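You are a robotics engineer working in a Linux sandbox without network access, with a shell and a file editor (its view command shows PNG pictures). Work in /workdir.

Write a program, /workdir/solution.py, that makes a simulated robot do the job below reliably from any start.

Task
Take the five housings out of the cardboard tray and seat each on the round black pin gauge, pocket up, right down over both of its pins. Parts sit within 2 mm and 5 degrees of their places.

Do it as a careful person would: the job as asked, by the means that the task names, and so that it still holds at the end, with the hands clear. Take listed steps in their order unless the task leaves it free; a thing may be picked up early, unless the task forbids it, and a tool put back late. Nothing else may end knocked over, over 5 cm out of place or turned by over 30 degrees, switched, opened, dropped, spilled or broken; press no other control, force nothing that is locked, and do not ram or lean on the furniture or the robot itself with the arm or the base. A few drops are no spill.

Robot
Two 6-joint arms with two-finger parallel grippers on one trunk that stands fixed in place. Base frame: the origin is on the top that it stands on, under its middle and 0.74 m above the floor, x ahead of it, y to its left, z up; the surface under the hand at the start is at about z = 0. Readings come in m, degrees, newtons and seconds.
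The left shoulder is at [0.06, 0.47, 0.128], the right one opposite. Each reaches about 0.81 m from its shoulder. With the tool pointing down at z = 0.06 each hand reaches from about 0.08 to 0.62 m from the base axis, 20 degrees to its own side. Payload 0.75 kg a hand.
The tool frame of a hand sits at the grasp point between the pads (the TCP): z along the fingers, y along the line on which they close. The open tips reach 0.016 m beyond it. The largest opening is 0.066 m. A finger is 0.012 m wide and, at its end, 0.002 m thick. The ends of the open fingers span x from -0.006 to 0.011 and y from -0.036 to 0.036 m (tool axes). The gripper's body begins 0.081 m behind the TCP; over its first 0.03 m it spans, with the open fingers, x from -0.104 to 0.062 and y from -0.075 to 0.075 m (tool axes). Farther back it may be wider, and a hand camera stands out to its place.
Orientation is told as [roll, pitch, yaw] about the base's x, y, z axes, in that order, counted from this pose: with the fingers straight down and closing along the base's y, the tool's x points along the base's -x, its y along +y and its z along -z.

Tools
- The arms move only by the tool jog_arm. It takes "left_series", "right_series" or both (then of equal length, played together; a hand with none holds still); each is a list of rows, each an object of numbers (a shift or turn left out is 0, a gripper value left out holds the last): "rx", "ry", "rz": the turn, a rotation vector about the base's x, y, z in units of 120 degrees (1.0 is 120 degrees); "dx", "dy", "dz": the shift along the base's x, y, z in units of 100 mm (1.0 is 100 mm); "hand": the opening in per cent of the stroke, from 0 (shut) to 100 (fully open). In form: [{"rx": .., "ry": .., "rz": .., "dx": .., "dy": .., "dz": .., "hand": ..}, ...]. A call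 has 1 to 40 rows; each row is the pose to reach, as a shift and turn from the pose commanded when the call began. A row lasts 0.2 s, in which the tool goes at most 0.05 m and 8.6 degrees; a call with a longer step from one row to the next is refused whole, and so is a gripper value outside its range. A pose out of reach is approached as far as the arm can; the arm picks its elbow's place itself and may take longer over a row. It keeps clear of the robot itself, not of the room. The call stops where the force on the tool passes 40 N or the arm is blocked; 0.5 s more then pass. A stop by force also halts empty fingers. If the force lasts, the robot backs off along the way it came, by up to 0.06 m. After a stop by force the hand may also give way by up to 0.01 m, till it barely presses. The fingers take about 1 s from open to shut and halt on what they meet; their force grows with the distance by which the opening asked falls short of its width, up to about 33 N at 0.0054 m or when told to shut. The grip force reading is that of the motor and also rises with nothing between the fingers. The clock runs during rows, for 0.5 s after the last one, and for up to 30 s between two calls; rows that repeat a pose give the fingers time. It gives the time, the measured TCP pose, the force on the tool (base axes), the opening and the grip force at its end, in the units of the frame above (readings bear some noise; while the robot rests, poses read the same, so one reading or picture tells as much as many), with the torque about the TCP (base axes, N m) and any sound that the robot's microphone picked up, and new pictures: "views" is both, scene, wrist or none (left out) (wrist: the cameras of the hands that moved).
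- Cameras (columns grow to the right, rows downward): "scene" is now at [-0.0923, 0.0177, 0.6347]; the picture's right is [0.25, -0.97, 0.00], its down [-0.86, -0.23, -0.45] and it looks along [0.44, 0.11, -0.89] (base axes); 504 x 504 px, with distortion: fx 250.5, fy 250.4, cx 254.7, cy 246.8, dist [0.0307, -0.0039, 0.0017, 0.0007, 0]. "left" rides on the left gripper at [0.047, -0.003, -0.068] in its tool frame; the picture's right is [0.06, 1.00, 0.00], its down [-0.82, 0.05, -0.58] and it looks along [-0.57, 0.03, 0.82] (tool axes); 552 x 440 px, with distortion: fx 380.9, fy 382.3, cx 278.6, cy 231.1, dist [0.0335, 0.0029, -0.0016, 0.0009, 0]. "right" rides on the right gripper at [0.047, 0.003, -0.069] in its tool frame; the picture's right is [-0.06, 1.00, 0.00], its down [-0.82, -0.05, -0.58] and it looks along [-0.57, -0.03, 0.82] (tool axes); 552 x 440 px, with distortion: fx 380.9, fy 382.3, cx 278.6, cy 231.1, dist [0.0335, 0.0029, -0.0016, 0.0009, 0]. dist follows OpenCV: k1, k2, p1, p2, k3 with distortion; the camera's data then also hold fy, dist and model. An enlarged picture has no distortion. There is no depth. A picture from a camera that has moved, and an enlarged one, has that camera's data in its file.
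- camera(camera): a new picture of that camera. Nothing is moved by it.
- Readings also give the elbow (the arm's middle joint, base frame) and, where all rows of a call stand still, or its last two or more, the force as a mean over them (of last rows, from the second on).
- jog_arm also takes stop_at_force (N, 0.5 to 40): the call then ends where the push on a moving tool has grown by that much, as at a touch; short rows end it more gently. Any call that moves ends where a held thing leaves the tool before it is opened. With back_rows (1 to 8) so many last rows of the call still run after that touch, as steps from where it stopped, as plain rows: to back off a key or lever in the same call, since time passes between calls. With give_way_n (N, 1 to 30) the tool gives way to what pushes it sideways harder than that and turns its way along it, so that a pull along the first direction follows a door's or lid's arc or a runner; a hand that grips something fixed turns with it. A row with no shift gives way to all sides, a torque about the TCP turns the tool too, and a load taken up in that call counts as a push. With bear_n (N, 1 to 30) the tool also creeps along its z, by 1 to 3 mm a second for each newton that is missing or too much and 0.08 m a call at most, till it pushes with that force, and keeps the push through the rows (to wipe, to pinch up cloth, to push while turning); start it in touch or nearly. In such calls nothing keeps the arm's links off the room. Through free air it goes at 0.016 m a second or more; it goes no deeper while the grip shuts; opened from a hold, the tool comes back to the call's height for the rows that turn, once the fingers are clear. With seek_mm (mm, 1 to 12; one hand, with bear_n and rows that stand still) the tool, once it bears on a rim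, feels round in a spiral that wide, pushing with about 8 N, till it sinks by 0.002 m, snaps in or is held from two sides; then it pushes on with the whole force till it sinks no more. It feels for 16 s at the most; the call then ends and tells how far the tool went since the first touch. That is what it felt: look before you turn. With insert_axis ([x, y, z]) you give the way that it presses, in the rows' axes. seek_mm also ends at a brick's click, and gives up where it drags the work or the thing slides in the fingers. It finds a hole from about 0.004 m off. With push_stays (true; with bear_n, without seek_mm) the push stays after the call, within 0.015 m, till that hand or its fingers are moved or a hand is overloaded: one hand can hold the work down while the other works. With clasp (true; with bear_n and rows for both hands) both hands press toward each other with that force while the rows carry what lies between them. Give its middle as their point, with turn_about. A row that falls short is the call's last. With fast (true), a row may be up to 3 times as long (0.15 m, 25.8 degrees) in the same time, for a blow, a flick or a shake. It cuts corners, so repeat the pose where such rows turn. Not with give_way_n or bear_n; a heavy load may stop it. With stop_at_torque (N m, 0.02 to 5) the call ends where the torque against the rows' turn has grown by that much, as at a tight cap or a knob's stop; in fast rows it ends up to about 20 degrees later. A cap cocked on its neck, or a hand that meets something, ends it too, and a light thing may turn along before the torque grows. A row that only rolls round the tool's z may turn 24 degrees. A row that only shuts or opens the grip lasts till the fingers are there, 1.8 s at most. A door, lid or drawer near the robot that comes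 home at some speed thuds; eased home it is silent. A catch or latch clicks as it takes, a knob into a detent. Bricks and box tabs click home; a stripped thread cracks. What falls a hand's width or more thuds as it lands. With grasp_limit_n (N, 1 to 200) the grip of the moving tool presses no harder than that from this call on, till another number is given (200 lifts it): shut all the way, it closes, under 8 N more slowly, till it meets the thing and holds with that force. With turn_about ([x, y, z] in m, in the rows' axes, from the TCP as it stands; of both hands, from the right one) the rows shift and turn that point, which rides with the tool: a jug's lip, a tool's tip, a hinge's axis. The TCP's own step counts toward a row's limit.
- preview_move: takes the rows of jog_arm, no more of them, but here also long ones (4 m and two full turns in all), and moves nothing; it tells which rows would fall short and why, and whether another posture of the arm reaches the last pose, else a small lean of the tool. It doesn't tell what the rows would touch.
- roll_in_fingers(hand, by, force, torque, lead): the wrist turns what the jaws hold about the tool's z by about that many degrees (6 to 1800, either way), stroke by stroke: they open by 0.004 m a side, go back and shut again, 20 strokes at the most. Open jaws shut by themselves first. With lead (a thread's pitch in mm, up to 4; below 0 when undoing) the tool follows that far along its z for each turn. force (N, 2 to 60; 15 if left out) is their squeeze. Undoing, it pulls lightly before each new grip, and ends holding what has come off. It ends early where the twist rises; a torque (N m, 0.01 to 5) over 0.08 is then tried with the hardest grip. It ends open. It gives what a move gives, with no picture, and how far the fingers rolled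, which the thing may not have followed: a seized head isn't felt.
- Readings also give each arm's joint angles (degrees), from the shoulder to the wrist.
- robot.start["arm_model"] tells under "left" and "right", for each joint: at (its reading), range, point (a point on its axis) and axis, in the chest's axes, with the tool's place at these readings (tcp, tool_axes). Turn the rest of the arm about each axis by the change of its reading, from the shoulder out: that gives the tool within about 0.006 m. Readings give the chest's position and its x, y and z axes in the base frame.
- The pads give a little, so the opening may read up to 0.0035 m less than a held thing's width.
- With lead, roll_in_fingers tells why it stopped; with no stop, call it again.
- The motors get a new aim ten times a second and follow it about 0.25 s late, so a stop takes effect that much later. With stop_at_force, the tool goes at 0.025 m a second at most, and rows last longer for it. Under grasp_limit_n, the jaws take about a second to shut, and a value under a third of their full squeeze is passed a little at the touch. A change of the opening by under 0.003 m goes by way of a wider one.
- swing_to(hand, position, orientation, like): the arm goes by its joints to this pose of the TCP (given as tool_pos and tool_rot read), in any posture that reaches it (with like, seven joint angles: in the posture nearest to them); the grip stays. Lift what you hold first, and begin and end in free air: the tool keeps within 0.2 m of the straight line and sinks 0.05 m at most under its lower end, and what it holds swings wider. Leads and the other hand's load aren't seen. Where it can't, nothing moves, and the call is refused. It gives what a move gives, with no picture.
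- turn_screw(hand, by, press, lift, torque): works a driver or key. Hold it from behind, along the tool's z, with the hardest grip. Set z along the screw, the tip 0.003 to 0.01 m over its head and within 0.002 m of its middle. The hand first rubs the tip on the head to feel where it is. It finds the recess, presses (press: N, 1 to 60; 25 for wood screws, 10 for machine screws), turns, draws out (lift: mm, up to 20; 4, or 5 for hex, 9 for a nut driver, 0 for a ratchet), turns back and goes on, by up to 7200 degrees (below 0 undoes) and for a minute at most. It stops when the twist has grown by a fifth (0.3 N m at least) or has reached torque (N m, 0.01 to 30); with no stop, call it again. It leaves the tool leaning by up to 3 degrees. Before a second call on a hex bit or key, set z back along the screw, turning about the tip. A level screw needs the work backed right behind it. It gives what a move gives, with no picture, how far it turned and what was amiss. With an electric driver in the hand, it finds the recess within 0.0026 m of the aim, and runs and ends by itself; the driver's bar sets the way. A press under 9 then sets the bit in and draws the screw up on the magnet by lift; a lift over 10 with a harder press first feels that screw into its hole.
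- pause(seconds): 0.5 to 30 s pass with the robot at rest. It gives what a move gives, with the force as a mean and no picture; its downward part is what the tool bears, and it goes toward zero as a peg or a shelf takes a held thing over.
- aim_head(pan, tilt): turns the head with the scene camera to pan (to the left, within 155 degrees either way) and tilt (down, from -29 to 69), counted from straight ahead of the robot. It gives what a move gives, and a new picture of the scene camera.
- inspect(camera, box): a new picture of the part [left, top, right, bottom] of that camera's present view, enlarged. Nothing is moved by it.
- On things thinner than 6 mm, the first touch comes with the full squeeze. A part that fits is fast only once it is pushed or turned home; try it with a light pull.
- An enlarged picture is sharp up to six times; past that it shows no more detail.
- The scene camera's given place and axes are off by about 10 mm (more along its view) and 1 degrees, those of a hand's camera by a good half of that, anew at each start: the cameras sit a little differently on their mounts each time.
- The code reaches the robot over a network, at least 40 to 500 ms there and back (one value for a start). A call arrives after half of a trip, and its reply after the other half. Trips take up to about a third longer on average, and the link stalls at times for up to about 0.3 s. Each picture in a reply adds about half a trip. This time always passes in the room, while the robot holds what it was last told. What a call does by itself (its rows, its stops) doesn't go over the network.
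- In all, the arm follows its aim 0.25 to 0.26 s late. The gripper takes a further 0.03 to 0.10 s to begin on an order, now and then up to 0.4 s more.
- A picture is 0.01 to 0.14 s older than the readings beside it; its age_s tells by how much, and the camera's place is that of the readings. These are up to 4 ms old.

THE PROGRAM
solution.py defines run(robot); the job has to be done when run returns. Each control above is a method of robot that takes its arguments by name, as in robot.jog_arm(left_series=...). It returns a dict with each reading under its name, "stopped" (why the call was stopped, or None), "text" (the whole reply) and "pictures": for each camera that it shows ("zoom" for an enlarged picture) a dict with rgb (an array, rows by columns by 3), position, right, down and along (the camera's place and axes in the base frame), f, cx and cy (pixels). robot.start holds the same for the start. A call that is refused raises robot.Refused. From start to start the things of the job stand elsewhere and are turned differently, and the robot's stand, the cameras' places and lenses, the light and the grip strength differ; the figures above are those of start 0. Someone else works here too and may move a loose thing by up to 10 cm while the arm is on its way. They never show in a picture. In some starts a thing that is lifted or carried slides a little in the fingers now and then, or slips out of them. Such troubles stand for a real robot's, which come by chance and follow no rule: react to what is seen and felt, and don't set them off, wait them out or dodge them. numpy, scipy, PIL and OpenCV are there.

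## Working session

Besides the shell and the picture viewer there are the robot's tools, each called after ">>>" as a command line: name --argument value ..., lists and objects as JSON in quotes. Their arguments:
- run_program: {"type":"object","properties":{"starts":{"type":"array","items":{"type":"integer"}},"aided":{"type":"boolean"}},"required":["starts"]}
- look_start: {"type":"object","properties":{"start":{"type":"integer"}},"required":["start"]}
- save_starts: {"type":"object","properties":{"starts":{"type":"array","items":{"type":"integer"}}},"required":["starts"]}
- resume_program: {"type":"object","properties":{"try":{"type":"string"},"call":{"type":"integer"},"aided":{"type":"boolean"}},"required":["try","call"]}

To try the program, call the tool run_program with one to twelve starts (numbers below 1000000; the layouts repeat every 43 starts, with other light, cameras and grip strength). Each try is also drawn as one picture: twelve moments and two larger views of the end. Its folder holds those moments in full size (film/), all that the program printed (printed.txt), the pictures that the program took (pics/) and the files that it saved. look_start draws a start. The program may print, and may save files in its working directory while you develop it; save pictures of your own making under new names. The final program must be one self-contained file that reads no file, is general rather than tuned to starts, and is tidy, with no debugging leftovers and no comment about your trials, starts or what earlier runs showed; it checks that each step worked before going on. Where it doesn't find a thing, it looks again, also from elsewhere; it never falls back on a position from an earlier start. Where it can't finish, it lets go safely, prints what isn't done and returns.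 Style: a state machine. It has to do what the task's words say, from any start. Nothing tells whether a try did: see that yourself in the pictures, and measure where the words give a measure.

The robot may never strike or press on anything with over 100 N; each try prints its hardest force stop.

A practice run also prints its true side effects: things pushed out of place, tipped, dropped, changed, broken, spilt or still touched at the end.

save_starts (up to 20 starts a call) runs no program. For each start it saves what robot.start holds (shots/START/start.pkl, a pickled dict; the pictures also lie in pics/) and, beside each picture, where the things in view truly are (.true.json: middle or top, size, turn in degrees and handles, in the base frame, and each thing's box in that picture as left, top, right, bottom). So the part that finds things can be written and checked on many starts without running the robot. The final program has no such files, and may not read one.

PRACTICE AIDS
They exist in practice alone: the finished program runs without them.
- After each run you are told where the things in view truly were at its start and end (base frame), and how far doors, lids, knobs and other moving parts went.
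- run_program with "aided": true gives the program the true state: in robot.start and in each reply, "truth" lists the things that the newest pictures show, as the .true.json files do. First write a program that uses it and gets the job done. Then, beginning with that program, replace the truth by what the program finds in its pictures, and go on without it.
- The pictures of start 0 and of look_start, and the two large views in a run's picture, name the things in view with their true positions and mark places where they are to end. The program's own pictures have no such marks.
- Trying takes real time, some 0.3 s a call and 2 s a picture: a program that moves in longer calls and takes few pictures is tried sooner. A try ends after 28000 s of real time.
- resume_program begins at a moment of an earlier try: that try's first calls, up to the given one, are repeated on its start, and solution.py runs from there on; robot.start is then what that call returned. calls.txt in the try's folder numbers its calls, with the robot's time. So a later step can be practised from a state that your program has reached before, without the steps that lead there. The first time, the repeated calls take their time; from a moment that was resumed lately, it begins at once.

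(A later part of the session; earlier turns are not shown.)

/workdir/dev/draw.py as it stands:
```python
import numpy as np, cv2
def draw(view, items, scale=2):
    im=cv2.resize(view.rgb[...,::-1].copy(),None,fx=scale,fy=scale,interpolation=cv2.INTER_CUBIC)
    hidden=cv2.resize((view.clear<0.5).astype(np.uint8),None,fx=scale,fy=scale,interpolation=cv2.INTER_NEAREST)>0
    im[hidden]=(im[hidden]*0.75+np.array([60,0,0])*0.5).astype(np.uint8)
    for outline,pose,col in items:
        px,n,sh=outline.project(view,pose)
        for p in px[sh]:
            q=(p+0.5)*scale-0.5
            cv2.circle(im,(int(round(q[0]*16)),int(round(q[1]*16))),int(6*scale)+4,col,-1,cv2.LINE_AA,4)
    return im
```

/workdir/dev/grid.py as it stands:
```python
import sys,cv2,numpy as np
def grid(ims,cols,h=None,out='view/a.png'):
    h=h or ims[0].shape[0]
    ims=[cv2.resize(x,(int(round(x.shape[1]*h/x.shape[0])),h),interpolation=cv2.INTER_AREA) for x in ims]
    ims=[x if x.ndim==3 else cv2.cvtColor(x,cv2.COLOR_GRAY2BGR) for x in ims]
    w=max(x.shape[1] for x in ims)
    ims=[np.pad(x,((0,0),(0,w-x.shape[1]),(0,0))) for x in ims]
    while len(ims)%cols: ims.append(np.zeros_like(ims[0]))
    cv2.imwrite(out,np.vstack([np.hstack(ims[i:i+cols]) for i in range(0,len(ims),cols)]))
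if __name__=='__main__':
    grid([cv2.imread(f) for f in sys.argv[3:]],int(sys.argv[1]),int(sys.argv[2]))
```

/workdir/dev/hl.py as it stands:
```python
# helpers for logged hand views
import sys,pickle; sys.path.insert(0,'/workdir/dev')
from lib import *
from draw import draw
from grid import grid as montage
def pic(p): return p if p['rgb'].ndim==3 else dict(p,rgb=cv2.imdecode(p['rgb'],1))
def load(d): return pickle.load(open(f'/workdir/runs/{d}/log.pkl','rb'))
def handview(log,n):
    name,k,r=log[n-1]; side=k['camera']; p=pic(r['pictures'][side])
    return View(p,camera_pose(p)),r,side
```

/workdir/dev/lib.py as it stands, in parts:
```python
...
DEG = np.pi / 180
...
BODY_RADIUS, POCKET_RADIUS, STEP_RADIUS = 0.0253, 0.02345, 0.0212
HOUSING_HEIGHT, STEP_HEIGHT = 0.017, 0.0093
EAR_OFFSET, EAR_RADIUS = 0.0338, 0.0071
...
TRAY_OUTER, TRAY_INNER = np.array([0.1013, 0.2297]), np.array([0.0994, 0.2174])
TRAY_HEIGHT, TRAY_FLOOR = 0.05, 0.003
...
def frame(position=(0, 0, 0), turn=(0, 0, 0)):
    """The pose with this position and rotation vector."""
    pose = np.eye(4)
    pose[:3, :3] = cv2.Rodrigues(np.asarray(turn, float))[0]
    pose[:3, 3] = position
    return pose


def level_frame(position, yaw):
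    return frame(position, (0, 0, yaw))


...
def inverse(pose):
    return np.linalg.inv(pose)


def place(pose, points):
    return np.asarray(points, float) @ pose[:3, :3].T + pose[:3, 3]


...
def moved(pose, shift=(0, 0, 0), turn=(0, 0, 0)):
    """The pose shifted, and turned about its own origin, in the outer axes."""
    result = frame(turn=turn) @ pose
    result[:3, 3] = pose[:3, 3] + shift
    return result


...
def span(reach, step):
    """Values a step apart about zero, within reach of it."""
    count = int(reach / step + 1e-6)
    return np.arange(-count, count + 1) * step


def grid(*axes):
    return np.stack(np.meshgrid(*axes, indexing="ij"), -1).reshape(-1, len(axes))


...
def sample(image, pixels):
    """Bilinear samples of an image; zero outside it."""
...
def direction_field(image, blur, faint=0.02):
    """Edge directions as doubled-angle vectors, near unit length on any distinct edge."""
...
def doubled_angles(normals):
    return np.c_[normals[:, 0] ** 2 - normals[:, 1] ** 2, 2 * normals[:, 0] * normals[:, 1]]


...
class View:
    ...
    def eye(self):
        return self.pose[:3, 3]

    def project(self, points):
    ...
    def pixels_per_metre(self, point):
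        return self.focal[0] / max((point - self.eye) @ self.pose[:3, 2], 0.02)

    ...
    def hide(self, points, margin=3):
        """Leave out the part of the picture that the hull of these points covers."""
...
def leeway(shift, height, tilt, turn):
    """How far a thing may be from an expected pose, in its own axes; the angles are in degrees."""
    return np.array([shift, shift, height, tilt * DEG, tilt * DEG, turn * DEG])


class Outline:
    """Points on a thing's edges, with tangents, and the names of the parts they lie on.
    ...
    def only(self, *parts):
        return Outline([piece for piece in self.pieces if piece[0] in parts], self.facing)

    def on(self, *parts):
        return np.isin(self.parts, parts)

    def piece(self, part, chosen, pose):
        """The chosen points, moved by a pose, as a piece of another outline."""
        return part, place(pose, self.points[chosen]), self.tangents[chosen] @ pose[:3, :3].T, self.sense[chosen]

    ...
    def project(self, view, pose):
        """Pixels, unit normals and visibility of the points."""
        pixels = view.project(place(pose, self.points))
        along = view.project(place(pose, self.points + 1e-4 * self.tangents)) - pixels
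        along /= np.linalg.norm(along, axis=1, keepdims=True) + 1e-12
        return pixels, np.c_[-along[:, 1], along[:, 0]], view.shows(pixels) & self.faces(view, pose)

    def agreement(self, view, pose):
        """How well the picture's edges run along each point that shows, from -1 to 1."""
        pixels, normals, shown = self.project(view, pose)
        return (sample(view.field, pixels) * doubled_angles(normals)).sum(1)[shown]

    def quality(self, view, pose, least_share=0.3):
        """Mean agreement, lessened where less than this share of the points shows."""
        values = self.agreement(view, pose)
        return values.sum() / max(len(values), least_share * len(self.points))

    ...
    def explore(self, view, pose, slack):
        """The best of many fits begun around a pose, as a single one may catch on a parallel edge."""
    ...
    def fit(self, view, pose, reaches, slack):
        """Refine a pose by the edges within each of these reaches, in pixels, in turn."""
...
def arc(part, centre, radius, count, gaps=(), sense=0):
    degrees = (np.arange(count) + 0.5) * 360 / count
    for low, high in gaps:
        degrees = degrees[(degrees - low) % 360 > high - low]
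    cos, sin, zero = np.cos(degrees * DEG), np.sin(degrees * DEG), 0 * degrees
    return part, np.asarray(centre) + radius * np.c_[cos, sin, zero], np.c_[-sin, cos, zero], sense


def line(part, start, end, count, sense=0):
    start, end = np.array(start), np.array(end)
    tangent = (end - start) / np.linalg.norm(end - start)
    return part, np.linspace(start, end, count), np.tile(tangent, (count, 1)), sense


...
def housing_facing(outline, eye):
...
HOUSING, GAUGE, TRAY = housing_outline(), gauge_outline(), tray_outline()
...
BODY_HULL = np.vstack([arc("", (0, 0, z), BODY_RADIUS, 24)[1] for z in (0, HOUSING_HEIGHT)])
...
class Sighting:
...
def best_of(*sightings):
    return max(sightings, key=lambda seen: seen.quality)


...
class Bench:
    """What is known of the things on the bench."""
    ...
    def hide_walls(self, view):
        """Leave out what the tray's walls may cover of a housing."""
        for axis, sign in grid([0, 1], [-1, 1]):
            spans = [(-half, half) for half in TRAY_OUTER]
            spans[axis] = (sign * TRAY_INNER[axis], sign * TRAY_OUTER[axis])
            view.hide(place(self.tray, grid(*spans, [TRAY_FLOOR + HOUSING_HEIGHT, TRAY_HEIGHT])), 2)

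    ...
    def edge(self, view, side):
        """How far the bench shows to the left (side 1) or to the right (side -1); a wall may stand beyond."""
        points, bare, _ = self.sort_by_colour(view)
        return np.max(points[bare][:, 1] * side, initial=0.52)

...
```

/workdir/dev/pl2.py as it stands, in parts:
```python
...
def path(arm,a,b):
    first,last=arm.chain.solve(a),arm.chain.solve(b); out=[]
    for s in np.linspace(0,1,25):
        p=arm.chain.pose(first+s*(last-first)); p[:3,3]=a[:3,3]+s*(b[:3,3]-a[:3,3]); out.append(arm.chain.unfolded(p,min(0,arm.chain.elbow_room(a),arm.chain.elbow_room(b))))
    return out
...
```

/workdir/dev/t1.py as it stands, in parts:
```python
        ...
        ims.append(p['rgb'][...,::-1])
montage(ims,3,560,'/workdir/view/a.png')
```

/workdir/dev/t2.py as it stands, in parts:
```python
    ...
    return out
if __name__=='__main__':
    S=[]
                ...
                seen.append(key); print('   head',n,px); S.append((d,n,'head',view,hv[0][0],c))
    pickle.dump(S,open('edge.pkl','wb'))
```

```bash
cd /workdir/dev && cat > top.py <<'EOF'
from hl import *
np.set_printoptions(precision=3,suppress=True,linewidth=200)
MIDDLE=np.array([0,0,HOUSING_HEIGHT/2])
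EB=0.0012
def behind(points, eye, middle, radius):
    sight, offset = eye - points, points[:, :2] - middle
    first, last = np.sort(np.clip((np.array([0.0015, HOUSING_HEIGHT - 0.0005]) - points[:, 2:]) / sight[:, 2:], 0, 1)).T
    nearest = np.clip(-(offset * sight[:, :2]).sum(1) / (sight[:, :2] ** 2).sum(1), first, last)
    return (last > first) & (np.linalg.norm(offset + nearest[:, None] * sight[:, :2], axis=1) < radius - 0.00003)
def flanks(part,eye,middle,radius,count):
    x,y=eye[:2]-middle; half=np.arccos(min(radius/np.hypot(x,y),1))
    out=[]
    for a in np.arctan2(y,x)+np.array([-half,half]):
        p=middle+radius*np.array([np.cos(a),np.sin(a)])
        out.append(line(part,(*p,0.002),(*p,0.015),count))
    return out
def polar(deg,r,z): return (r*np.cos(deg*DEG),r*np.sin(deg*DEG),z)
BACK=[arc("bore",(0,0,0),0.0052,24),arc("ear",(EAR_OFFSET,0,EB),EAR_RADIUS,30,[(130,230)]),arc("ear",(EAR_OFFSET,0,EB),0.0036,18)]
def side_outline(eye):
    whole=Outline(HOUSING.pieces+BACK+flanks("flank",eye,np.zeros(2),BODY_RADIUS,12)+flanks("ear",eye,np.array([EAR_OFFSET,0]),EAR_RADIUS,8))
    inner=whole.on("step","floor","boss","hole")
    shown=np.where(inner,housing_facing(whole,eye)&(eye[2]>HOUSING_HEIGHT),~behind(whole.points,eye,(0,0),BODY_RADIUS)&~behind(whole.points,eye,(EAR_OFFSET,0),EAR_RADIUS))
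    return Outline([whole.piece(part,shown&whole.on(part),np.eye(4)) for part in np.unique(whole.parts)])
def outline_at(view,pose): return side_outline(place(inverse(pose),view.eye))
BODY=("rim","pocket","foot","step","floor","boss","bore","flank")
def slide(o,view,field,pose,reach,step):
    pixels,normals,_=o.project(view,pose)
    shifts=grid(span(reach,step),span(reach,step),[0]); c=place(pose,MIDDLE)
    moves=view.project(c+shifts)-view.project(c)
    sc=(sample(field,pixels+moves[:,None])*doubled_angles(normals)).sum((1,2))/len(pixels)
    return sc.max(),moved(pose,shifts[sc.argmax()])
def attitudes(count):
    k=np.arange(count)+0.5
    return [level_frame((0,0,0),a)@frame(turn=(0,t,0))@frame(-MIDDLE) for a,t in zip(k*2.39996,np.arccos(1-2*k/count))]
ATT=attitudes(400)
def refine(view,pose,slack):
    o=outline_at(view,pose).only(*BODY); pose=o.explore(view,pose,slack)
    def hs(p):
        o=outline_at(view,p).only("ear","hole"); return (o.agreement(view,p)-0.25).sum() if len(o.points) else 0
    turned=[pose@level_frame((0,0,0),y) for y in sorted(span(slack[5],4*DEG),key=abs)]
    pose=max(turned,key=hs)
    o=outline_at(view,pose); pose=o.fit(view,pose,(2.5,2,1.5,1.5),slack)
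    o=outline_at(view,pose)
    return Sighting(pose,o.quality(view,pose,0.7))
def find_toppled(view,spot,floor,top=6,verbose=False):
    scale=view.pixels_per_metre(spot)
    field=direction_field(view.rgb,0.0012*scale,0.03/(0.0012*scale))*view.clear[...,None]
    sight=spot-view.eye; opts=[]
    for a in ATT:
        h=floor-place(a,BODY_HULL)[:,2].min()
        pose=moved(a,spot+sight*(h-spot[2])/sight[2])
        opts.append(slide(outline_at(view,pose).only(*BODY),view,field,pose,0.015,0.0015))
    opts.sort(key=lambda o:-o[0])
    res=[refine(view,p,leeway(0.003,0.003,5,180)) for s,p in opts[:top]]
    if verbose:
        for (s,p),r in zip(opts,res): print(f'      {s:.2f} n{p[:3,2]} -> q{r.quality:.2f} n{r.pose[:3,2]} x{r.pose[:3,0]} c{place(r.pose,MIDDLE)}')
    return best_of(*res)
def crop(view,im,c,scale,half=0.05):
    px=view.project(c)*scale; h=half*view.pixels_per_metre(c)*scale
    M=np.array([[150/h,0,150-px[0]*150/h],[0,150/h,150-px[1]*150/h]]); return cv2.warpAffine(im,M,(300,300))
if __name__=='__main__':
    import time
    S=pickle.load(open('edge.pkl','rb')); ims=[]; R=[]
    for d,n,kind,view,v,c in S:
        b=Bench([]); b.tray=v['tray']; b.hide_walls(view)
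        t=time.time(); r=find_toppled(view,c+(0.003,-0.003,0),0.003,verbose='v' in sys.argv)
        print(d,n,kind,f'q{r.quality:.2f} n{r.pose[:3,2]} x{r.pose[:3,0]} c{place(r.pose,MIDDLE)} {time.time()-t:.1f}s',flush=True); R.append(r)
        ims.append(crop(view,draw(view,[(outline_at(view,r.pose),r.pose,(0,255,0))],3),place(r.pose,MIDDLE),3))
    montage(ims,6,300,'/workdir/view/a.png'); pickle.dump(R,open('edge_fit.pkl','wb'))
EOF
python3 top.py
```

```text
017_start53 238 hand q0.69 n[ 0.957 -0.29  -0.002] x[ 0.243  0.807 -0.539] c[0.221 0.085 0.029] 7.5s
017_start53 242 hand q0.73 n[ 0.954 -0.299  0.004] x[ 0.206  0.649 -0.732] c[0.223 0.088 0.028] 7.1s
017_start53 245 hand q0.72 n[ 0.949 -0.316  0.018] x[ 0.245  0.695 -0.676] c[0.224 0.085 0.027] 7.7s
017_start53 247 hand q0.64 n[ 0.955 -0.296 -0.004] x[ 0.248  0.807 -0.536] c[0.223 0.084 0.029] 8.0s
017_start53 250 hand q0.75 n[-0.953  0.303 -0.006] x[-0.214 -0.661  0.719] c[0.224 0.091 0.028] 7.8s
017_start53 475 hand q0.66 n[-0.956  0.292 -0.03 ] x[-0.167 -0.457  0.874] c[0.233 0.078 0.028] 8.2s
017_start53 709 hand q0.68 n[ 0.977 -0.184  0.106] x[-0.01  -0.537 -0.844] c[0.229 0.092 0.029] 8.3s
017_start53 218 head q0.77 n[ 0.96  -0.281 -0.002] x[ 0.235  0.808 -0.54 ] c[0.225 0.085 0.026] 7.8s
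017_start53 522 head q0.77 n[ 0.96  -0.28   0.001] x[ 0.236  0.805 -0.544] c[0.23  0.085 0.026] 7.9s
017_start65 308 hand q0.44 n[0.076 0.866 0.495] x[-0.374  0.485 -0.791] c[ 0.241 -0.043  0.028] 7.6s
017_start65 310 hand q0.70 n[0.864 0.265 0.428] x[-0.019  0.867 -0.498] c[ 0.257 -0.037  0.029] 8.5s
017_start65 314 hand q0.67 n[-0.329  0.944 -0.013] x[ 0.795  0.269 -0.544] c[ 0.243 -0.022  0.03 ] 7.9s
017_start65 341 hand q0.68 n[-0.392  0.909 -0.143] x[-0.636 -0.38  -0.672] c[ 0.247 -0.028  0.029] 8.6s
017_start65 372 hand q0.69 n[ 0.054 -0.315 -0.947] x[ 0.675  0.711 -0.198] c[ 0.247 -0.042  0.02 ] 8.2s
017_start65 375 hand q0.52 n[-0.434  0.895  0.106] x[-0.428 -0.101 -0.898] c[ 0.242 -0.024  0.03 ] 8.6s
017_start65 401 hand q0.76 n[-0.205  0.884  0.42 ] x[ 0.789  0.403 -0.465] c[ 0.252 -0.044  0.029] 8.0s
017_start65 427 hand q0.60 n[ 0.244 -0.966 -0.087] x[ 0.214  0.141 -0.967] c[ 0.242 -0.042  0.03 ] 7.7s
017_start65 453 hand q0.60 n[ 0.423 -0.892 -0.159] x[-0.348  0.003 -0.937] c[ 0.242 -0.039  0.029] 7.8s
017_start65 479 hand q0.69 n[-0.206  0.881  0.425] x[ 0.797  0.403 -0.449] c[ 0.253 -0.043  0.031] 7.9s
017_start65 505 hand q0.75 n[-0.199  0.89   0.41 ] x[ 0.795  0.391 -0.464] c[ 0.251 -0.044  0.03 ] 7.8s
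017_start65 531 hand q0.71 n[-0.204  0.881  0.427] x[ 0.793  0.404 -0.456] c[ 0.253 -0.043  0.03 ] 7.7s
017_start65 609 hand q0.72 n[-0.202  0.884  0.421] x[ 0.79   0.402 -0.463] c[ 0.251 -0.044  0.029] 8.1s
017_start65 687 hand q0.76 n[-0.199  0.888  0.415] x[ 0.788  0.397 -0.47 ] c[ 0.252 -0.043  0.03 ] 8.4s
017_start65 713 hand q0.72 n[-0.215  0.88   0.424] x[ 0.799  0.409 -0.442] c[ 0.253 -0.041  0.03 ] 8.7s
017_start65 739 hand q0.47 n[-0.55  0.78  0.3 ] x[-0.77  -0.333 -0.544] c[ 0.255 -0.031  0.031] 8.7s
017_start65 791 hand q0.69 n[-0.207  0.885  0.417] x[ 0.79   0.403 -0.463] c[ 0.253 -0.042  0.031] 9.0s
017_start65 843 hand q0.52 n[ 0.754  0.656 -0.033] x[-0.146  0.216  0.966] c[ 0.261 -0.027  0.028] 9.2s
017_start65 895 hand q0.72 n[-0.204  0.88   0.429] x[ 0.797  0.404 -0.449] c[ 0.253 -0.043  0.028] 8.9s
017_start65 288 head q0.45 n[-0.207  0.973 -0.103] x[-0.598 -0.042  0.8  ] c[ 0.24  -0.027  0.028] 8.7s
```

View /workdir/view/a.png

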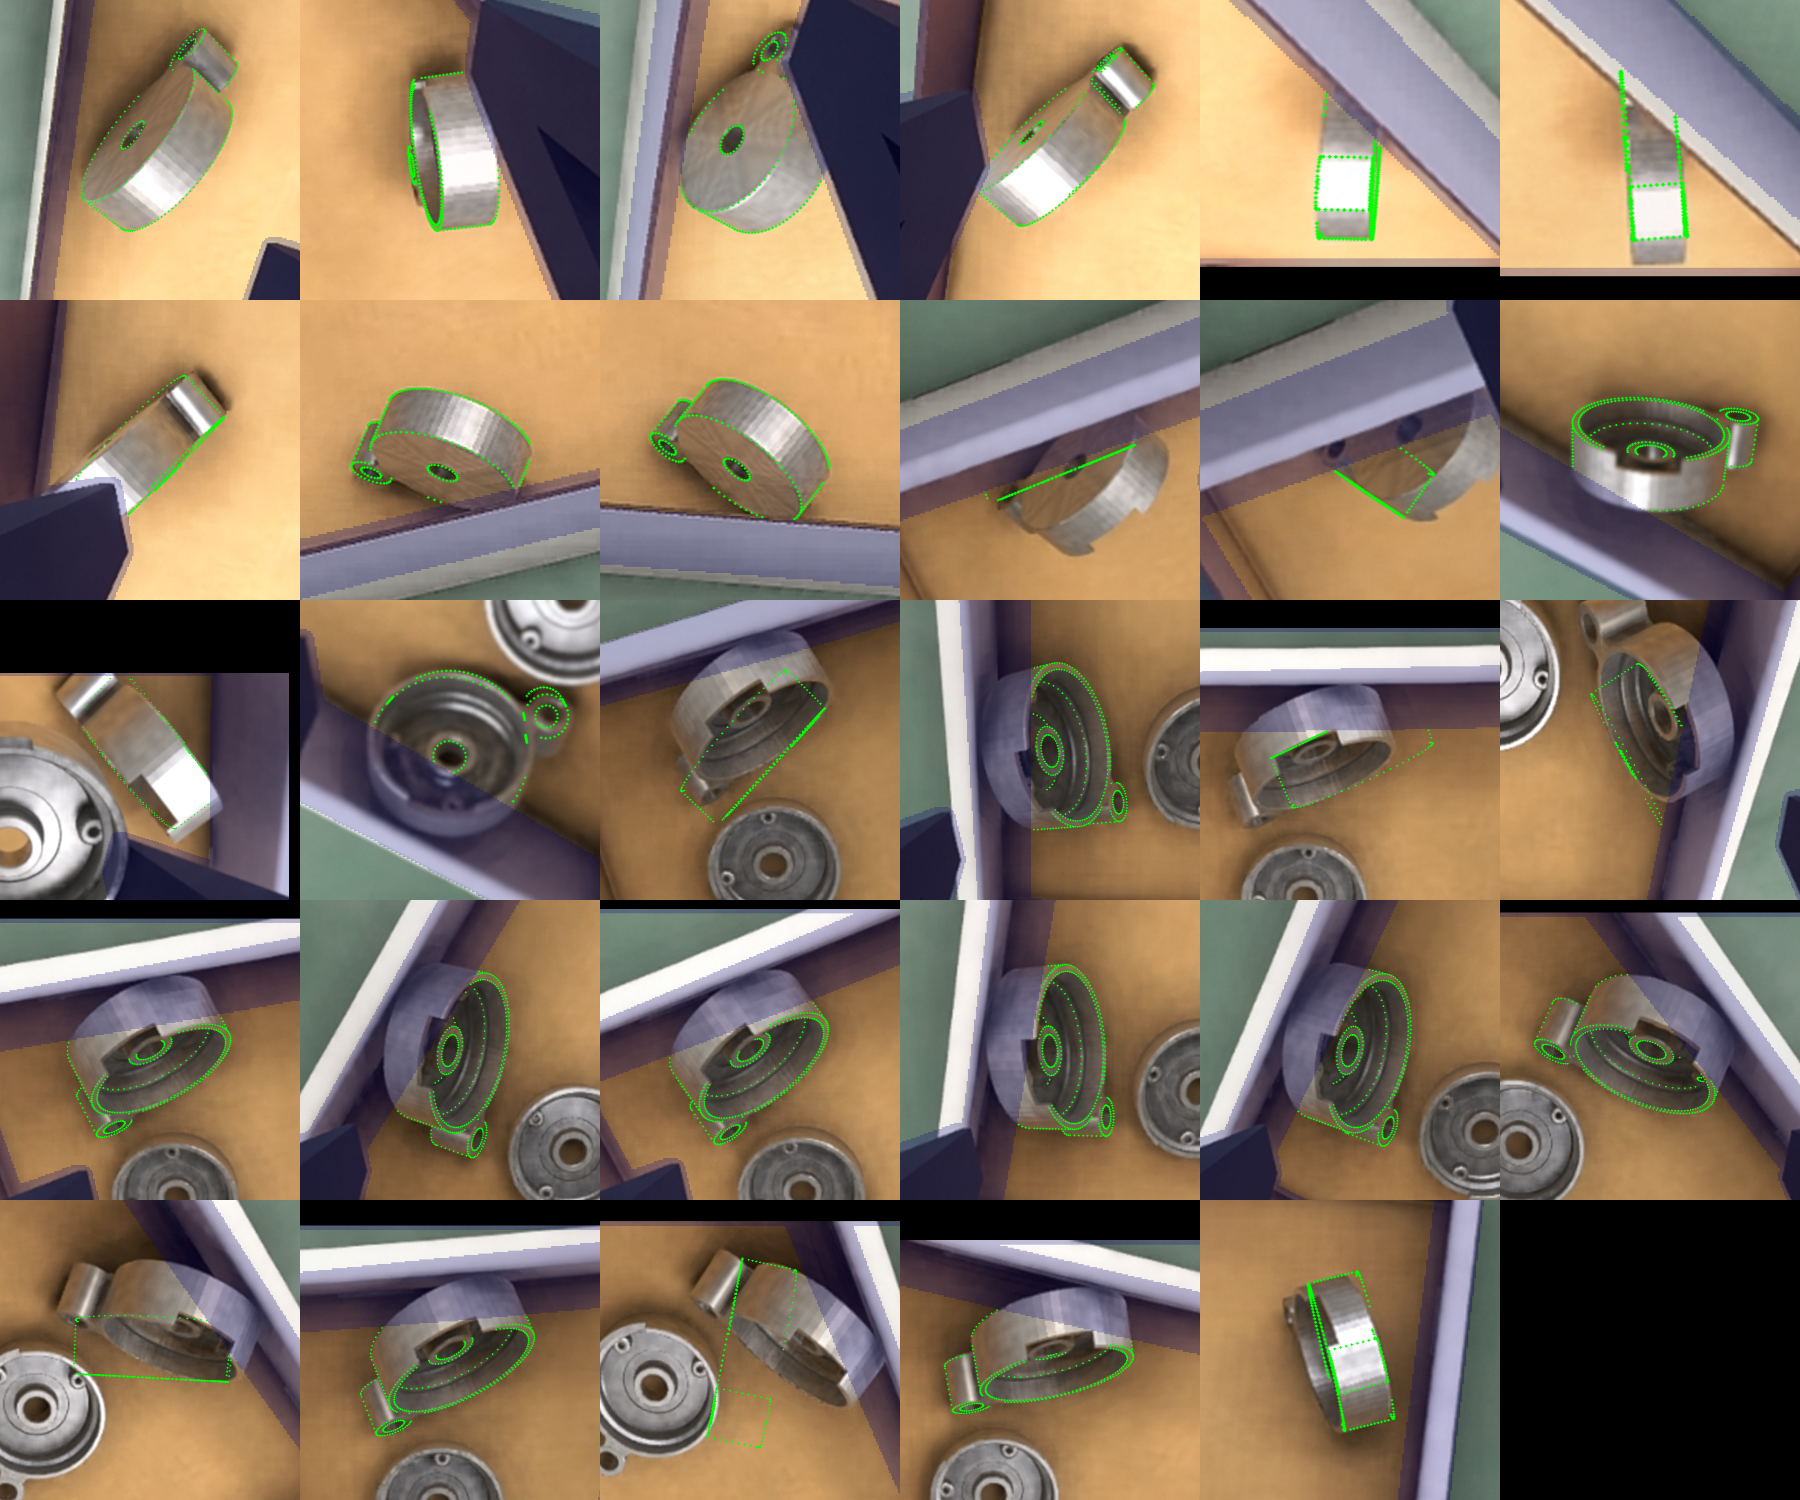

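```bash
cd /workdir/dev && cat > t3.py <<'EOF'
from top import *
S=pickle.load(open('edge.pkl','rb')); R=pickle.load(open('edge_fit.pkl','rb')); ims=[]
def tick(im,xs,ys):
    for x,l in xs: cv2.line(im,(x,0),(x,8),(0,255,255),1); cv2.putText(im,str(l),(x-12,22),0,0.4,(0,255,255))
    for y,l in ys: cv2.line(im,(0,y),(8,y),(0,255,255),1); cv2.putText(im,str(l),(10,y+4),0,0.4,(0,255,255))
    return im
for (d,n,kind,view,v,c),r in zip(S,R):
    if d.endswith('65') and n in(314,505,687,713,895):
        A,Z=np.meshgrid(np.arange(190,290,0.2),np.arange(0.021,-0.004,-0.0001))
        P=np.stack([BODY_RADIUS*np.cos(A*DEG),BODY_RADIUS*np.sin(A*DEG),Z],-1)
        im=sample(view.rgb,view.project(place(r.pose,P)))[...,::-1].copy()
        ims.append(tick(im,[((a-190)*5,a) for a in range(200,290,10)],[(210-z*10,z) for z in range(0,20,2)]))
    if d.endswith('53') and n in(238,245,218,522):
        X,Y=np.meshgrid(np.arange(-0.01,0.045,0.00011),np.arange(0.01375,-0.01375,-0.00011))
        P=np.stack([X,Y,0*X],-1); im=sample(view.rgb,view.project(place(r.pose,P)))[...,::-1].copy()
        ims.append(tick(im,[(int((a+10)/0.11),a) for a in range(-5,45,5)],[(int((13.75-z)/0.11),z) for z in range(-10,12,2)]))
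montage(ims,3,250,'/workdir/view/a.png')
EOF
python3 t3.py
```

```text
(no output)
```

View /workdir/view/a.png

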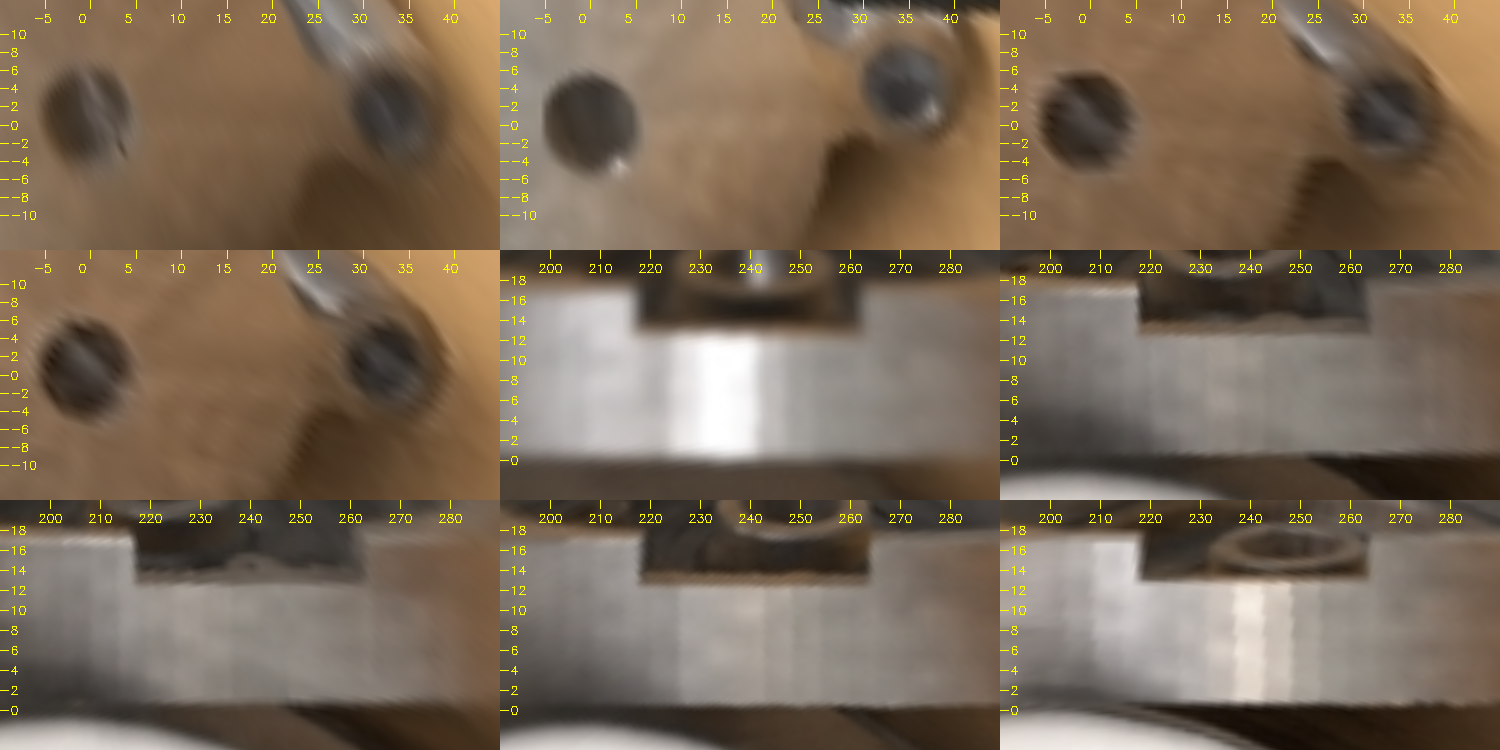

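```bash
cd /workdir/dev
cat > top.py <<'EOF'
from hl import *
np.set_printoptions(precision=3,suppress=True,linewidth=200)
MIDDLE=np.array([0,0,HOUSING_HEIGHT/2])
def polar(degrees, radius, height):
    return np.array([radius * np.cos(degrees * DEG), radius * np.sin(degrees * DEG), height])
def behind(points, eye, middle, radius):
    sight, offset = eye - points, points[:, :2] - middle
    first, last = np.sort(np.clip((np.array([0.0005, HOUSING_HEIGHT - 0.0005]) - points[:, 2:]) / sight[:, 2:], 0, 1)).T
    nearest = np.clip(-(offset * sight[:, :2]).sum(1) / (sight[:, :2] ** 2).sum(1), first, last)
    return (last > first) & (np.linalg.norm(offset + nearest[:, None] * sight[:, :2], axis=1) < radius - 0.00003)
def flanks(part, eye, middle, radius):
    x, y = eye[:2] - middle
    angles = np.arctan2(y, x) + np.arccos(min(radius / np.hypot(x, y), 1)) * np.array([-1, 1])
    return [line(part, (*foot, 0.002), (*foot, 0.015), 9) for foot in middle + radius * np.c_[np.cos(angles), np.sin(angles)]]
SIDE_PIECES=[arc("bore",(0,0,0),0.00517,24),arc("ear",(EAR_OFFSET,0,0),EAR_RADIUS,30,[(130,230)]),arc("ear",(EAR_OFFSET,0,0),0.00431,18),
      arc("notch",(0,0,0.0127),BODY_RADIUS,110,[(263,577)]),*(line("notch",polar(d,BODY_RADIUS,0.0135),polar(d,BODY_RADIUS,0.0165),3) for d in(217,263))]
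def housing_shown(view,pose):
    eye=place(inverse(pose),view.eye)
    whole=Outline(HOUSING.pieces+SIDE_PIECES+flanks("flank",eye,(0,0),BODY_RADIUS)+flanks("ear",eye,(EAR_OFFSET,0),EAR_RADIUS))
    covered=behind(whole.points,eye,(0,0),BODY_RADIUS)|behind(whole.points,eye,(EAR_OFFSET,0),EAR_RADIUS)
    shown=np.where(whole.on("step","floor","boss","hole"),housing_facing(whole,eye)&(eye[2]>HOUSING_HEIGHT),~covered)
    cells=np.round(view.project(place(pose,whole.points[shown]))/(CELL*view.pixels_per_metre(pose[:3,3])))@(1,1e4)
    shown=np.isin(np.arange(len(shown)),np.flatnonzero(shown)[np.unique(cells,return_index=True)[1]])
    marks=whole.on("ear","hole","notch")
    return Outline([whole.piece("body",shown&~marks,np.eye(4)),whole.piece("mark",shown&marks,np.eye(4))])
CELL=0.0015
def slide(o,view,field,pose,reach,step):
    pixels,normals,_=o.project(view,pose)
    shifts=grid(span(reach,step),span(reach,step),[0]); c=place(pose,MIDDLE)
    moves=view.project(c+shifts)-view.project(c)
    sc=(sample(field,pixels+moves[:,None])*doubled_angles(normals)).sum((1,2))-B1*len(pixels)
    return sc.max(),moved(pose,shifts[sc.argmax()])
B1=0.15
def attitudes(count):
    k=np.arange(count)+0.5
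    return [level_frame((0,0,0),a)@frame(turn=(0,t,0))@frame(-MIDDLE) for a,t in zip(k*2.39996,np.arccos(1-2*k/count))]
ATT=attitudes(400)
def evidence(view,p): return (housing_shown(view,p).agreement(view,p)-0.3).sum()
def refine(view,pose,slack):
    pose=housing_shown(view,pose).only("body").explore(view,pose,slack)
    pose=max((pose@level_frame((0,0,0),y) for y in sorted(span(slack[5],4*DEG),key=abs)),key=lambda p:evidence(view,p))
    pose=housing_shown(view,pose).fit(view,pose,(2.5,2,1.5,1.5),slack)
    a=housing_shown(view,pose).agreement(view,pose); r=Sighting(pose,a.sum()/max(len(a),120)); r.e=(a-0.3).sum(); r.n=len(a)
    return r
def find_toppled(view,spot,floor,top=6,verbose=False):
    scale=view.pixels_per_metre(spot)
    field=direction_field(view.rgb,0.0012*scale,0.03/(0.0012*scale))*view.clear[...,None]
    sight=spot-view.eye; opts=[]
    for a in ATT:
        h=floor-place(a,BODY_HULL)[:,2].min()
        pose=moved(a,spot+sight*(h-spot[2])/sight[2])
        opts.append(slide(housing_shown(view,pose).only("body"),view,field,pose,0.018,0.0015))
    opts.sort(key=lambda o:-o[0])
    res=[refine(view,p,leeway(0.003,0.003,5,180)) for s,p in opts[:top]]
    if verbose:
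        for (s,p),r in zip(opts,res): print(f'      {s:.2f} n{p[:3,2]} -> q{r.quality:.2f} e{r.e:.0f}/{r.n} n{r.pose[:3,2]} x{r.pose[:3,0]} c{place(r.pose,MIDDLE)}')
    return max(res,key=lambda r:r.e)
def crop(view,im,c,scale,half=0.05):
    px=view.project(c)*scale; h=half*view.pixels_per_metre(c)*scale
    M=np.array([[150/h,0,150-px[0]*150/h],[0,150/h,150-px[1]*150/h]]); return cv2.warpAffine(im,M,(300,300))
def hide_walls(self, view, point):
    ends=place(inverse(self.tray),[point,view.eye])
    for axis, sign in grid([0, 1], [-1, 1]):
        if np.ptp(np.sign(sign*ends[:,axis]-TRAY_INNER[axis])):
            spans = [(-half, half) for half in TRAY_OUTER]
            spans[axis] = (sign * TRAY_INNER[axis], sign * TRAY_OUTER[axis])
            view.hide(place(self.tray, grid(*spans, [TRAY_FLOOR + HOUSING_HEIGHT, TRAY_HEIGHT])), 2)
def one(i):
    import time
    d,n,kind,view,v,c=S[i]
    b=Bench([]); b.tray=v['tray']; hide_walls(b,view,c)
    t=time.time(); r=find_toppled(view,c+(-0.003,0.003,0),0.003,verbose='v' in sys.argv)
    print(i,d,n,kind,f'q{r.quality:.2f} e{r.e:.0f}/{r.n} n{r.pose[:3,2]} x{r.pose[:3,0]} c{place(r.pose,MIDDLE)} {time.time()-t:.1f}s',flush=True)
    return crop(view,draw(view,[(housing_shown(view,r.pose),r.pose,(0,255,0))],3),place(r.pose,MIDDLE),3)
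if __name__=='__main__':
    import multiprocessing as mp
    cv2.setNumThreads(1)
    S=pickle.load(open('edge.pkl','rb'))
    with mp.Pool(2) as P: ims=P.map(one,range(len(S)),1)
    montage(ims,8,200,'/workdir/view/a.png')
EOF
OMP_NUM_THREADS=1 OPENBLAS_NUM_THREADS=1 python3 top.py | sort -n
```

```text
0 017_start53 238 hand q0.64 e72/211 n[-0.953  0.303 -0.001] x[-0.124 -0.394 -0.911] c[0.221 0.085 0.028] 10.4s
1 017_start53 242 hand q0.75 e58/128 n[ 0.954 -0.301  0.005] x[ 0.255  0.799 -0.545] c[0.223 0.088 0.028] 9.8s
2 017_start53 245 hand q0.44 e32/228 n[-0.951  0.308 -0.018] x[-0.215 -0.703 -0.678] c[0.222 0.087 0.029] 9.0s
3 017_start53 247 hand q0.56 e37/147 n[-0.973  0.225  0.046] x[-0.228 -0.927 -0.299] c[0.225 0.091 0.029] 8.8s
4 017_start53 250 hand q0.71 e52/111 n[ 0.955 -0.295  0.018] x[-0.217 -0.659  0.72 ] c[0.225 0.094 0.027] 7.9s
5 017_start53 475 hand q0.69 e49/111 n[0.757 0.14  0.638] x[ 0.442 -0.829 -0.343] c[0.205 0.106 0.028] 8.0s
6 017_start53 709 hand q0.23 e-21/286 n[0.685 0.473 0.555] x[-0.203 -0.607  0.768] c[0.234 0.097 0.028] 10.3s
7 017_start53 218 head q0.59 e48/164 n[-0.959  0.283 -0.007] x[-0.08  -0.293 -0.953] c[0.225 0.085 0.026] 10.2s
8 017_start53 522 head q0.56 e51/191 n[-0.957  0.288 -0.008] x[-0.081 -0.297 -0.951] c[0.23  0.085 0.027] 9.8s
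9 017_start65 308 hand q0.75 e54/121 n[-0.308  0.951  0.004] x[ 0.799  0.261 -0.541] c[ 0.234 -0.024  0.026] 9.9s
10 017_start65 310 hand q0.41 e29/66 n[-0.322  0.946  0.021] x[ 0.792  0.282 -0.541] c[ 0.235 -0.025  0.028] 10.4s
11 017_start65 314 hand q0.50 e57/287 n[-0.165  0.978  0.123] x[ 0.03   0.13  -0.991] c[ 0.243 -0.023  0.028] 10.8s
12 017_start65 341 hand q0.59 e36/124 n[ 0.41  -0.911 -0.046] x[0.61  0.236 0.757] c[ 0.245 -0.023  0.03 ] 11.6s
13 017_start65 372 hand q0.76 e175/378 n[-0.21   0.87   0.446] x[ 0.78   0.424 -0.459] c[ 0.247 -0.038  0.029] 11.4s
14 017_start65 375 hand q0.75 e112/248 n[-0.207  0.875  0.438] x[ 0.775  0.42  -0.473] c[ 0.238 -0.035  0.028] 12.5s
15 017_start65 401 hand q0.76 e139/302 n[-0.205  0.884  0.421] x[ 0.788  0.404 -0.464] c[ 0.252 -0.044  0.029] 13.0s
16 017_start65 427 hand q0.75 e83/183 n[-0.225  0.882  0.415] x[ 0.787  0.416 -0.456] c[ 0.253 -0.043  0.029] 10.1s
17 017_start65 453 hand q0.82 e134/259 n[-0.225  0.886  0.405] x[ 0.79   0.409 -0.457] c[ 0.252 -0.042  0.029] 10.7s
18 017_start65 479 hand q0.72 e86/207 n[-0.207  0.881  0.425] x[ 0.794  0.405 -0.454] c[ 0.254 -0.043  0.03 ] 10.4s
19 017_start65 505 hand q0.76 e135/292 n[-0.2    0.888  0.415] x[ 0.793  0.395 -0.463] c[ 0.252 -0.044  0.029] 11.2s
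20 017_start65 531 hand q0.72 e91/215 n[-0.205  0.882  0.424] x[ 0.793  0.404 -0.457] c[ 0.253 -0.043  0.03 ] 11.9s
21 017_start65 609 hand q0.75 e132/291 n[-0.205  0.883  0.423] x[ 0.788  0.405 -0.464] c[ 0.251 -0.044  0.028] 13.2s
22 017_start65 687 hand q0.76 e132/288 n[-0.201  0.884  0.422] x[ 0.789  0.401 -0.466] c[ 0.252 -0.043  0.029] 13.0s
23 017_start65 713 hand q0.77 e131/279 n[-0.214  0.875  0.433] x[ 0.79   0.416 -0.45 ] c[ 0.253 -0.041  0.03 ] 12.3s
24 017_start65 739 hand q0.42 e29/230 n[-0.187  0.845  0.502] x[-0.619  0.295 -0.728] c[ 0.253 -0.044  0.028] 9.6s
25 017_start65 791 hand q0.77 e118/249 n[-0.215  0.884  0.416] x[ 0.789  0.408 -0.459] c[ 0.253 -0.042  0.029] 9.4s
26 017_start65 843 hand q0.27 e-6/219 n[0.04  0.026 0.999] x[ 0.826 -0.563 -0.018] c[ 0.246 -0.052  0.013] 8.8s
27 017_start65 895 hand q0.79 e90/185 n[-0.223  0.88   0.419] x[ 0.791  0.415 -0.449] c[ 0.253 -0.042  0.028] 8.8s
28 017_start65 288 head q0.33 e9/351 n[0.073 0.291 0.954] x[-0.173  0.946 -0.275] c[ 0.249 -0.029  0.018] 8.1s
```

View /workdir/view/a.png

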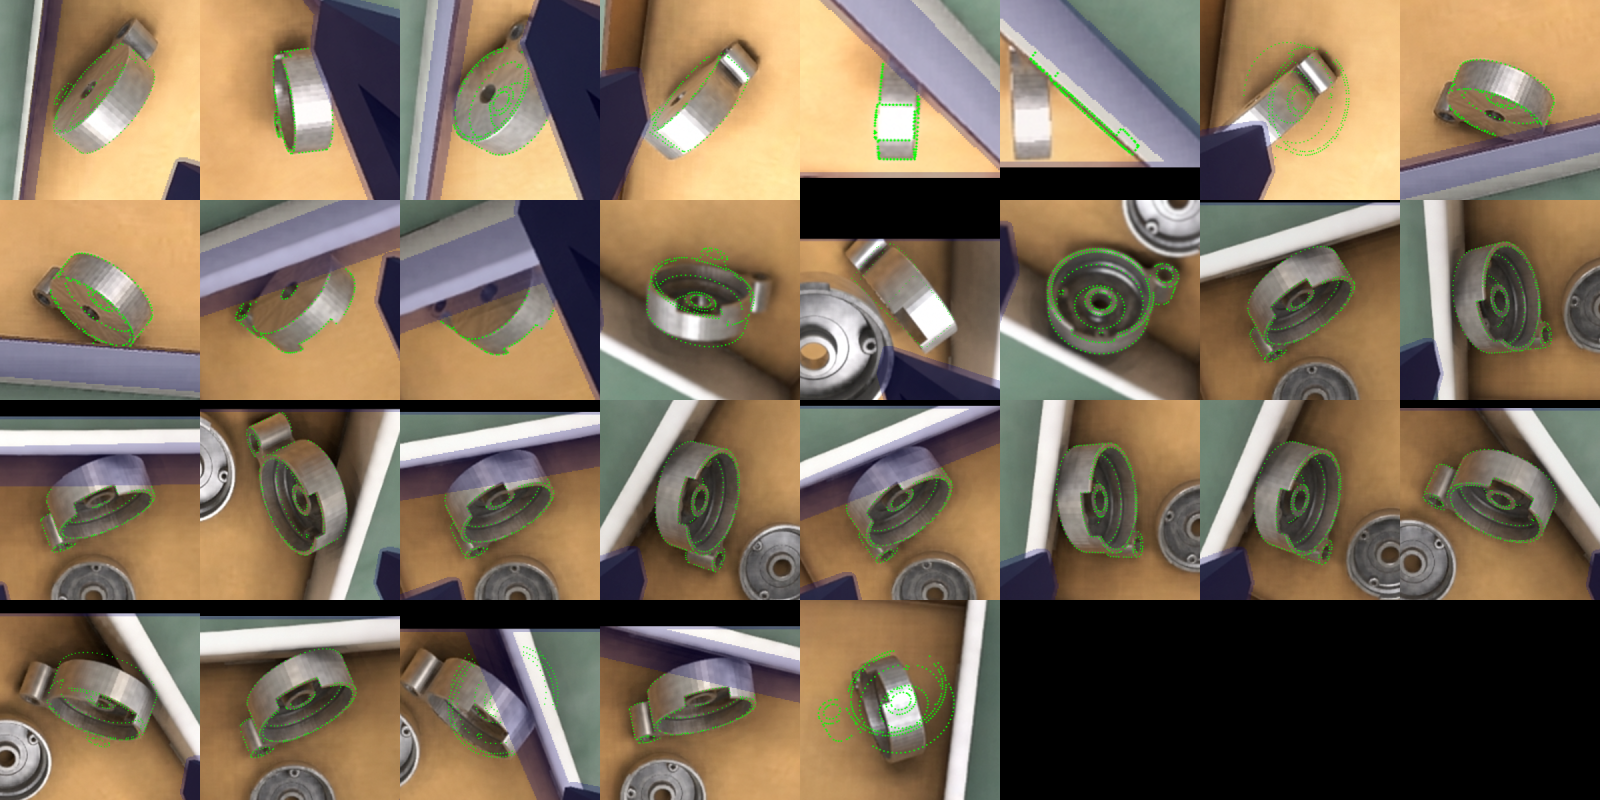

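```bash
cd /workdir/dev && cat > t4.py <<'EOF'
from top import *
S=pickle.load(open('edge.pkl','rb'))
def ref(d,n): 
    v=np.array((0.957,-0.29,0) if d.endswith('53') else (-0.32,0.947,0) if n<345 else (-0.207,0.882,0.42)); return v/np.linalg.norm(v)
def one(i):
    d,n,kind,view,v,c=S[i]
    b=Bench([]); b.tray=v['tray']; hide_walls(b,view,c); spot=c+(-0.003,0.003,0)
    if d.endswith('53'): spot=c+(0,-0.01,0)
    scale=view.pixels_per_metre(spot); sight=spot-view.eye; out={}
    F={bl:direction_field(view.rgb,bl*scale,0.03/(bl*scale))*view.clear[...,None] for bl in(0.0006,0.001,0.0015)}
    for a in ATT:
        h=0.003-place(a,BODY_HULL)[:,2].min()
        pose=moved(a,spot+sight*(h-spot[2])/sight[2]); o=housing_shown(view,pose).only("body")
        for bl,f in F.items():
            s,p=slide(o,view,f,pose,0.018,0.0015); out.setdefault(bl,[]).append((s+B1*len(o.points),len(o.points),np.degrees(np.arccos(p[:3,2]@ref(d,n)))))
    return {k:np.array(x) for k,x in out.items()}
if __name__=='__main__':
    import multiprocessing as mp,os
    cv2.setNumThreads(1)
    if not os.path.exists('t4.pkl'):
        with mp.Pool(2) as P: pickle.dump(P.map(one,range(len(S)),1),open('t4.pkl','wb'))
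    R=pickle.load(open('t4.pkl','rb'))
    for bl in R[0]:
        for name,f in dict(mean=lambda s,n:s/n,m50=lambda s,n:s/(n+50),m100=lambda s,n:s/(n+100),sqrt=lambda s,n:s/n**.5,z15=lambda s,n:(s-.15*n)/n**.5,e3=lambda s,n:s-.3*n).items():
            print(bl,name.ljust(5),' '.join(f"{np.flatnonzero(r[bl][np.argsort(-f(r[bl][:,0],r[bl][:,1])),2]<11)[0]:3d}" for r in R))
EOF
time OMP_NUM_THREADS=1 OPENBLAS_NUM_THREADS=1 python3 t4.py
```

```text
0.0006 mean    0   1   0   0   0   4   0   0   0   0   0   1   0  25   4   0   0   1   0   1   0   0   2   0   1   2   0   0   0
0.0006 m50     0   0   0   0   0   5   0   0   1   0   0   0   1   0   0   0   0   0   0   0   0   0   0   0   1   0   0   0   0
0.0006 m100    0   0   0   0   0   5   0   1   4   0   0   0   1   0   0   0   0   0   0   0   0   0   0   0   0   0   0   0   0
0.0006 sqrt    1   0   0   0   0   5   0   3   4   0   0   1   1   0   0   0   0   0   0   0   0   0   0   0   0   0   0   0   0
0.0006 z15     0   0   0   0   0   5   0   0   3   0   0   0   1   0   0   0   0   0   0   0   0   0   0   0   0   0   0   0   0
0.0006 e3      0   0   0   0   0   5   0   0   3   0   1   1   1   0   0   0   0   0   0   0   0   0   0   0   0   0   0   0   0
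0.001 mean    0   0   0   1   0   4   1   0   0   0   2   3   0  28   4   1   1   4   2   1   1   0   1   0   1   5   0   0   0
0.001 m50     1   0   0   1   0   4   0   1   1   0   0   1   1   0   0   0   0   0   0   0   0   0   0   0   1   0   0   0   0
0.001 m100    3   0   0   0   0   5   0   2   2   0   1   1   1   0   0   0   0   0   0   0   0   0   0   0   1   0   0   0   0
0.001 sqrt    3   0   1   0   0   5   0   2   2   0   1   2   1   0   0   0   0   0   0   0   0   0   0   0   0   0   6   0   0
0.001 z15     1   0   0   0   0   4   0   1   1   0   0   1   1   0   0   0   0   0   0   0   0   0   0   0   1   0   0   0   0
0.001 e3      3   0   0   0   0   4   0   2   2   0   1   1   1   0   0   0   0   0   0   0   0   0   0   0   0   0   0   0   0
0.0015 mean    2   0   0   2   0   6   1   0   1   0   8   9   0  41   3   4   2  12   7   4   5   4   5   2   4   6   1   2   0
0.0015 m50     3   0   2   1   0   7   1   1   2   0   4   1   0   3   0   0   1   0   2   0   1   0   0   0   1   0   0   1   0
0.0015 m100    4   0   2   2   0   8   7   3   3   0   5   1   1   3   0   0   0   0   0   0   0   0   0   0   0   0   8   0   0
0.0015 sqrt    7   0   3   9   0   8  26   6   7   0  10   2   1   3   0   0   0   0   0   0   0   0   0   0   0   0  25   0   9
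0.0015 z15     4   0   2   1   0   7   4   2   3   0   4   2   1   2   0   0   0   0   0   0   0   0   0   0   0   0   8   0   2
0.0015 e3      6   0   2   2   0   7   6   4   3   0   7   2   1   4   0   0   0   0   0   0   0   0   0   0   0   0   3   0   9
real	2m59.479s
user	5m35.169s
sys	0m1.097s
```

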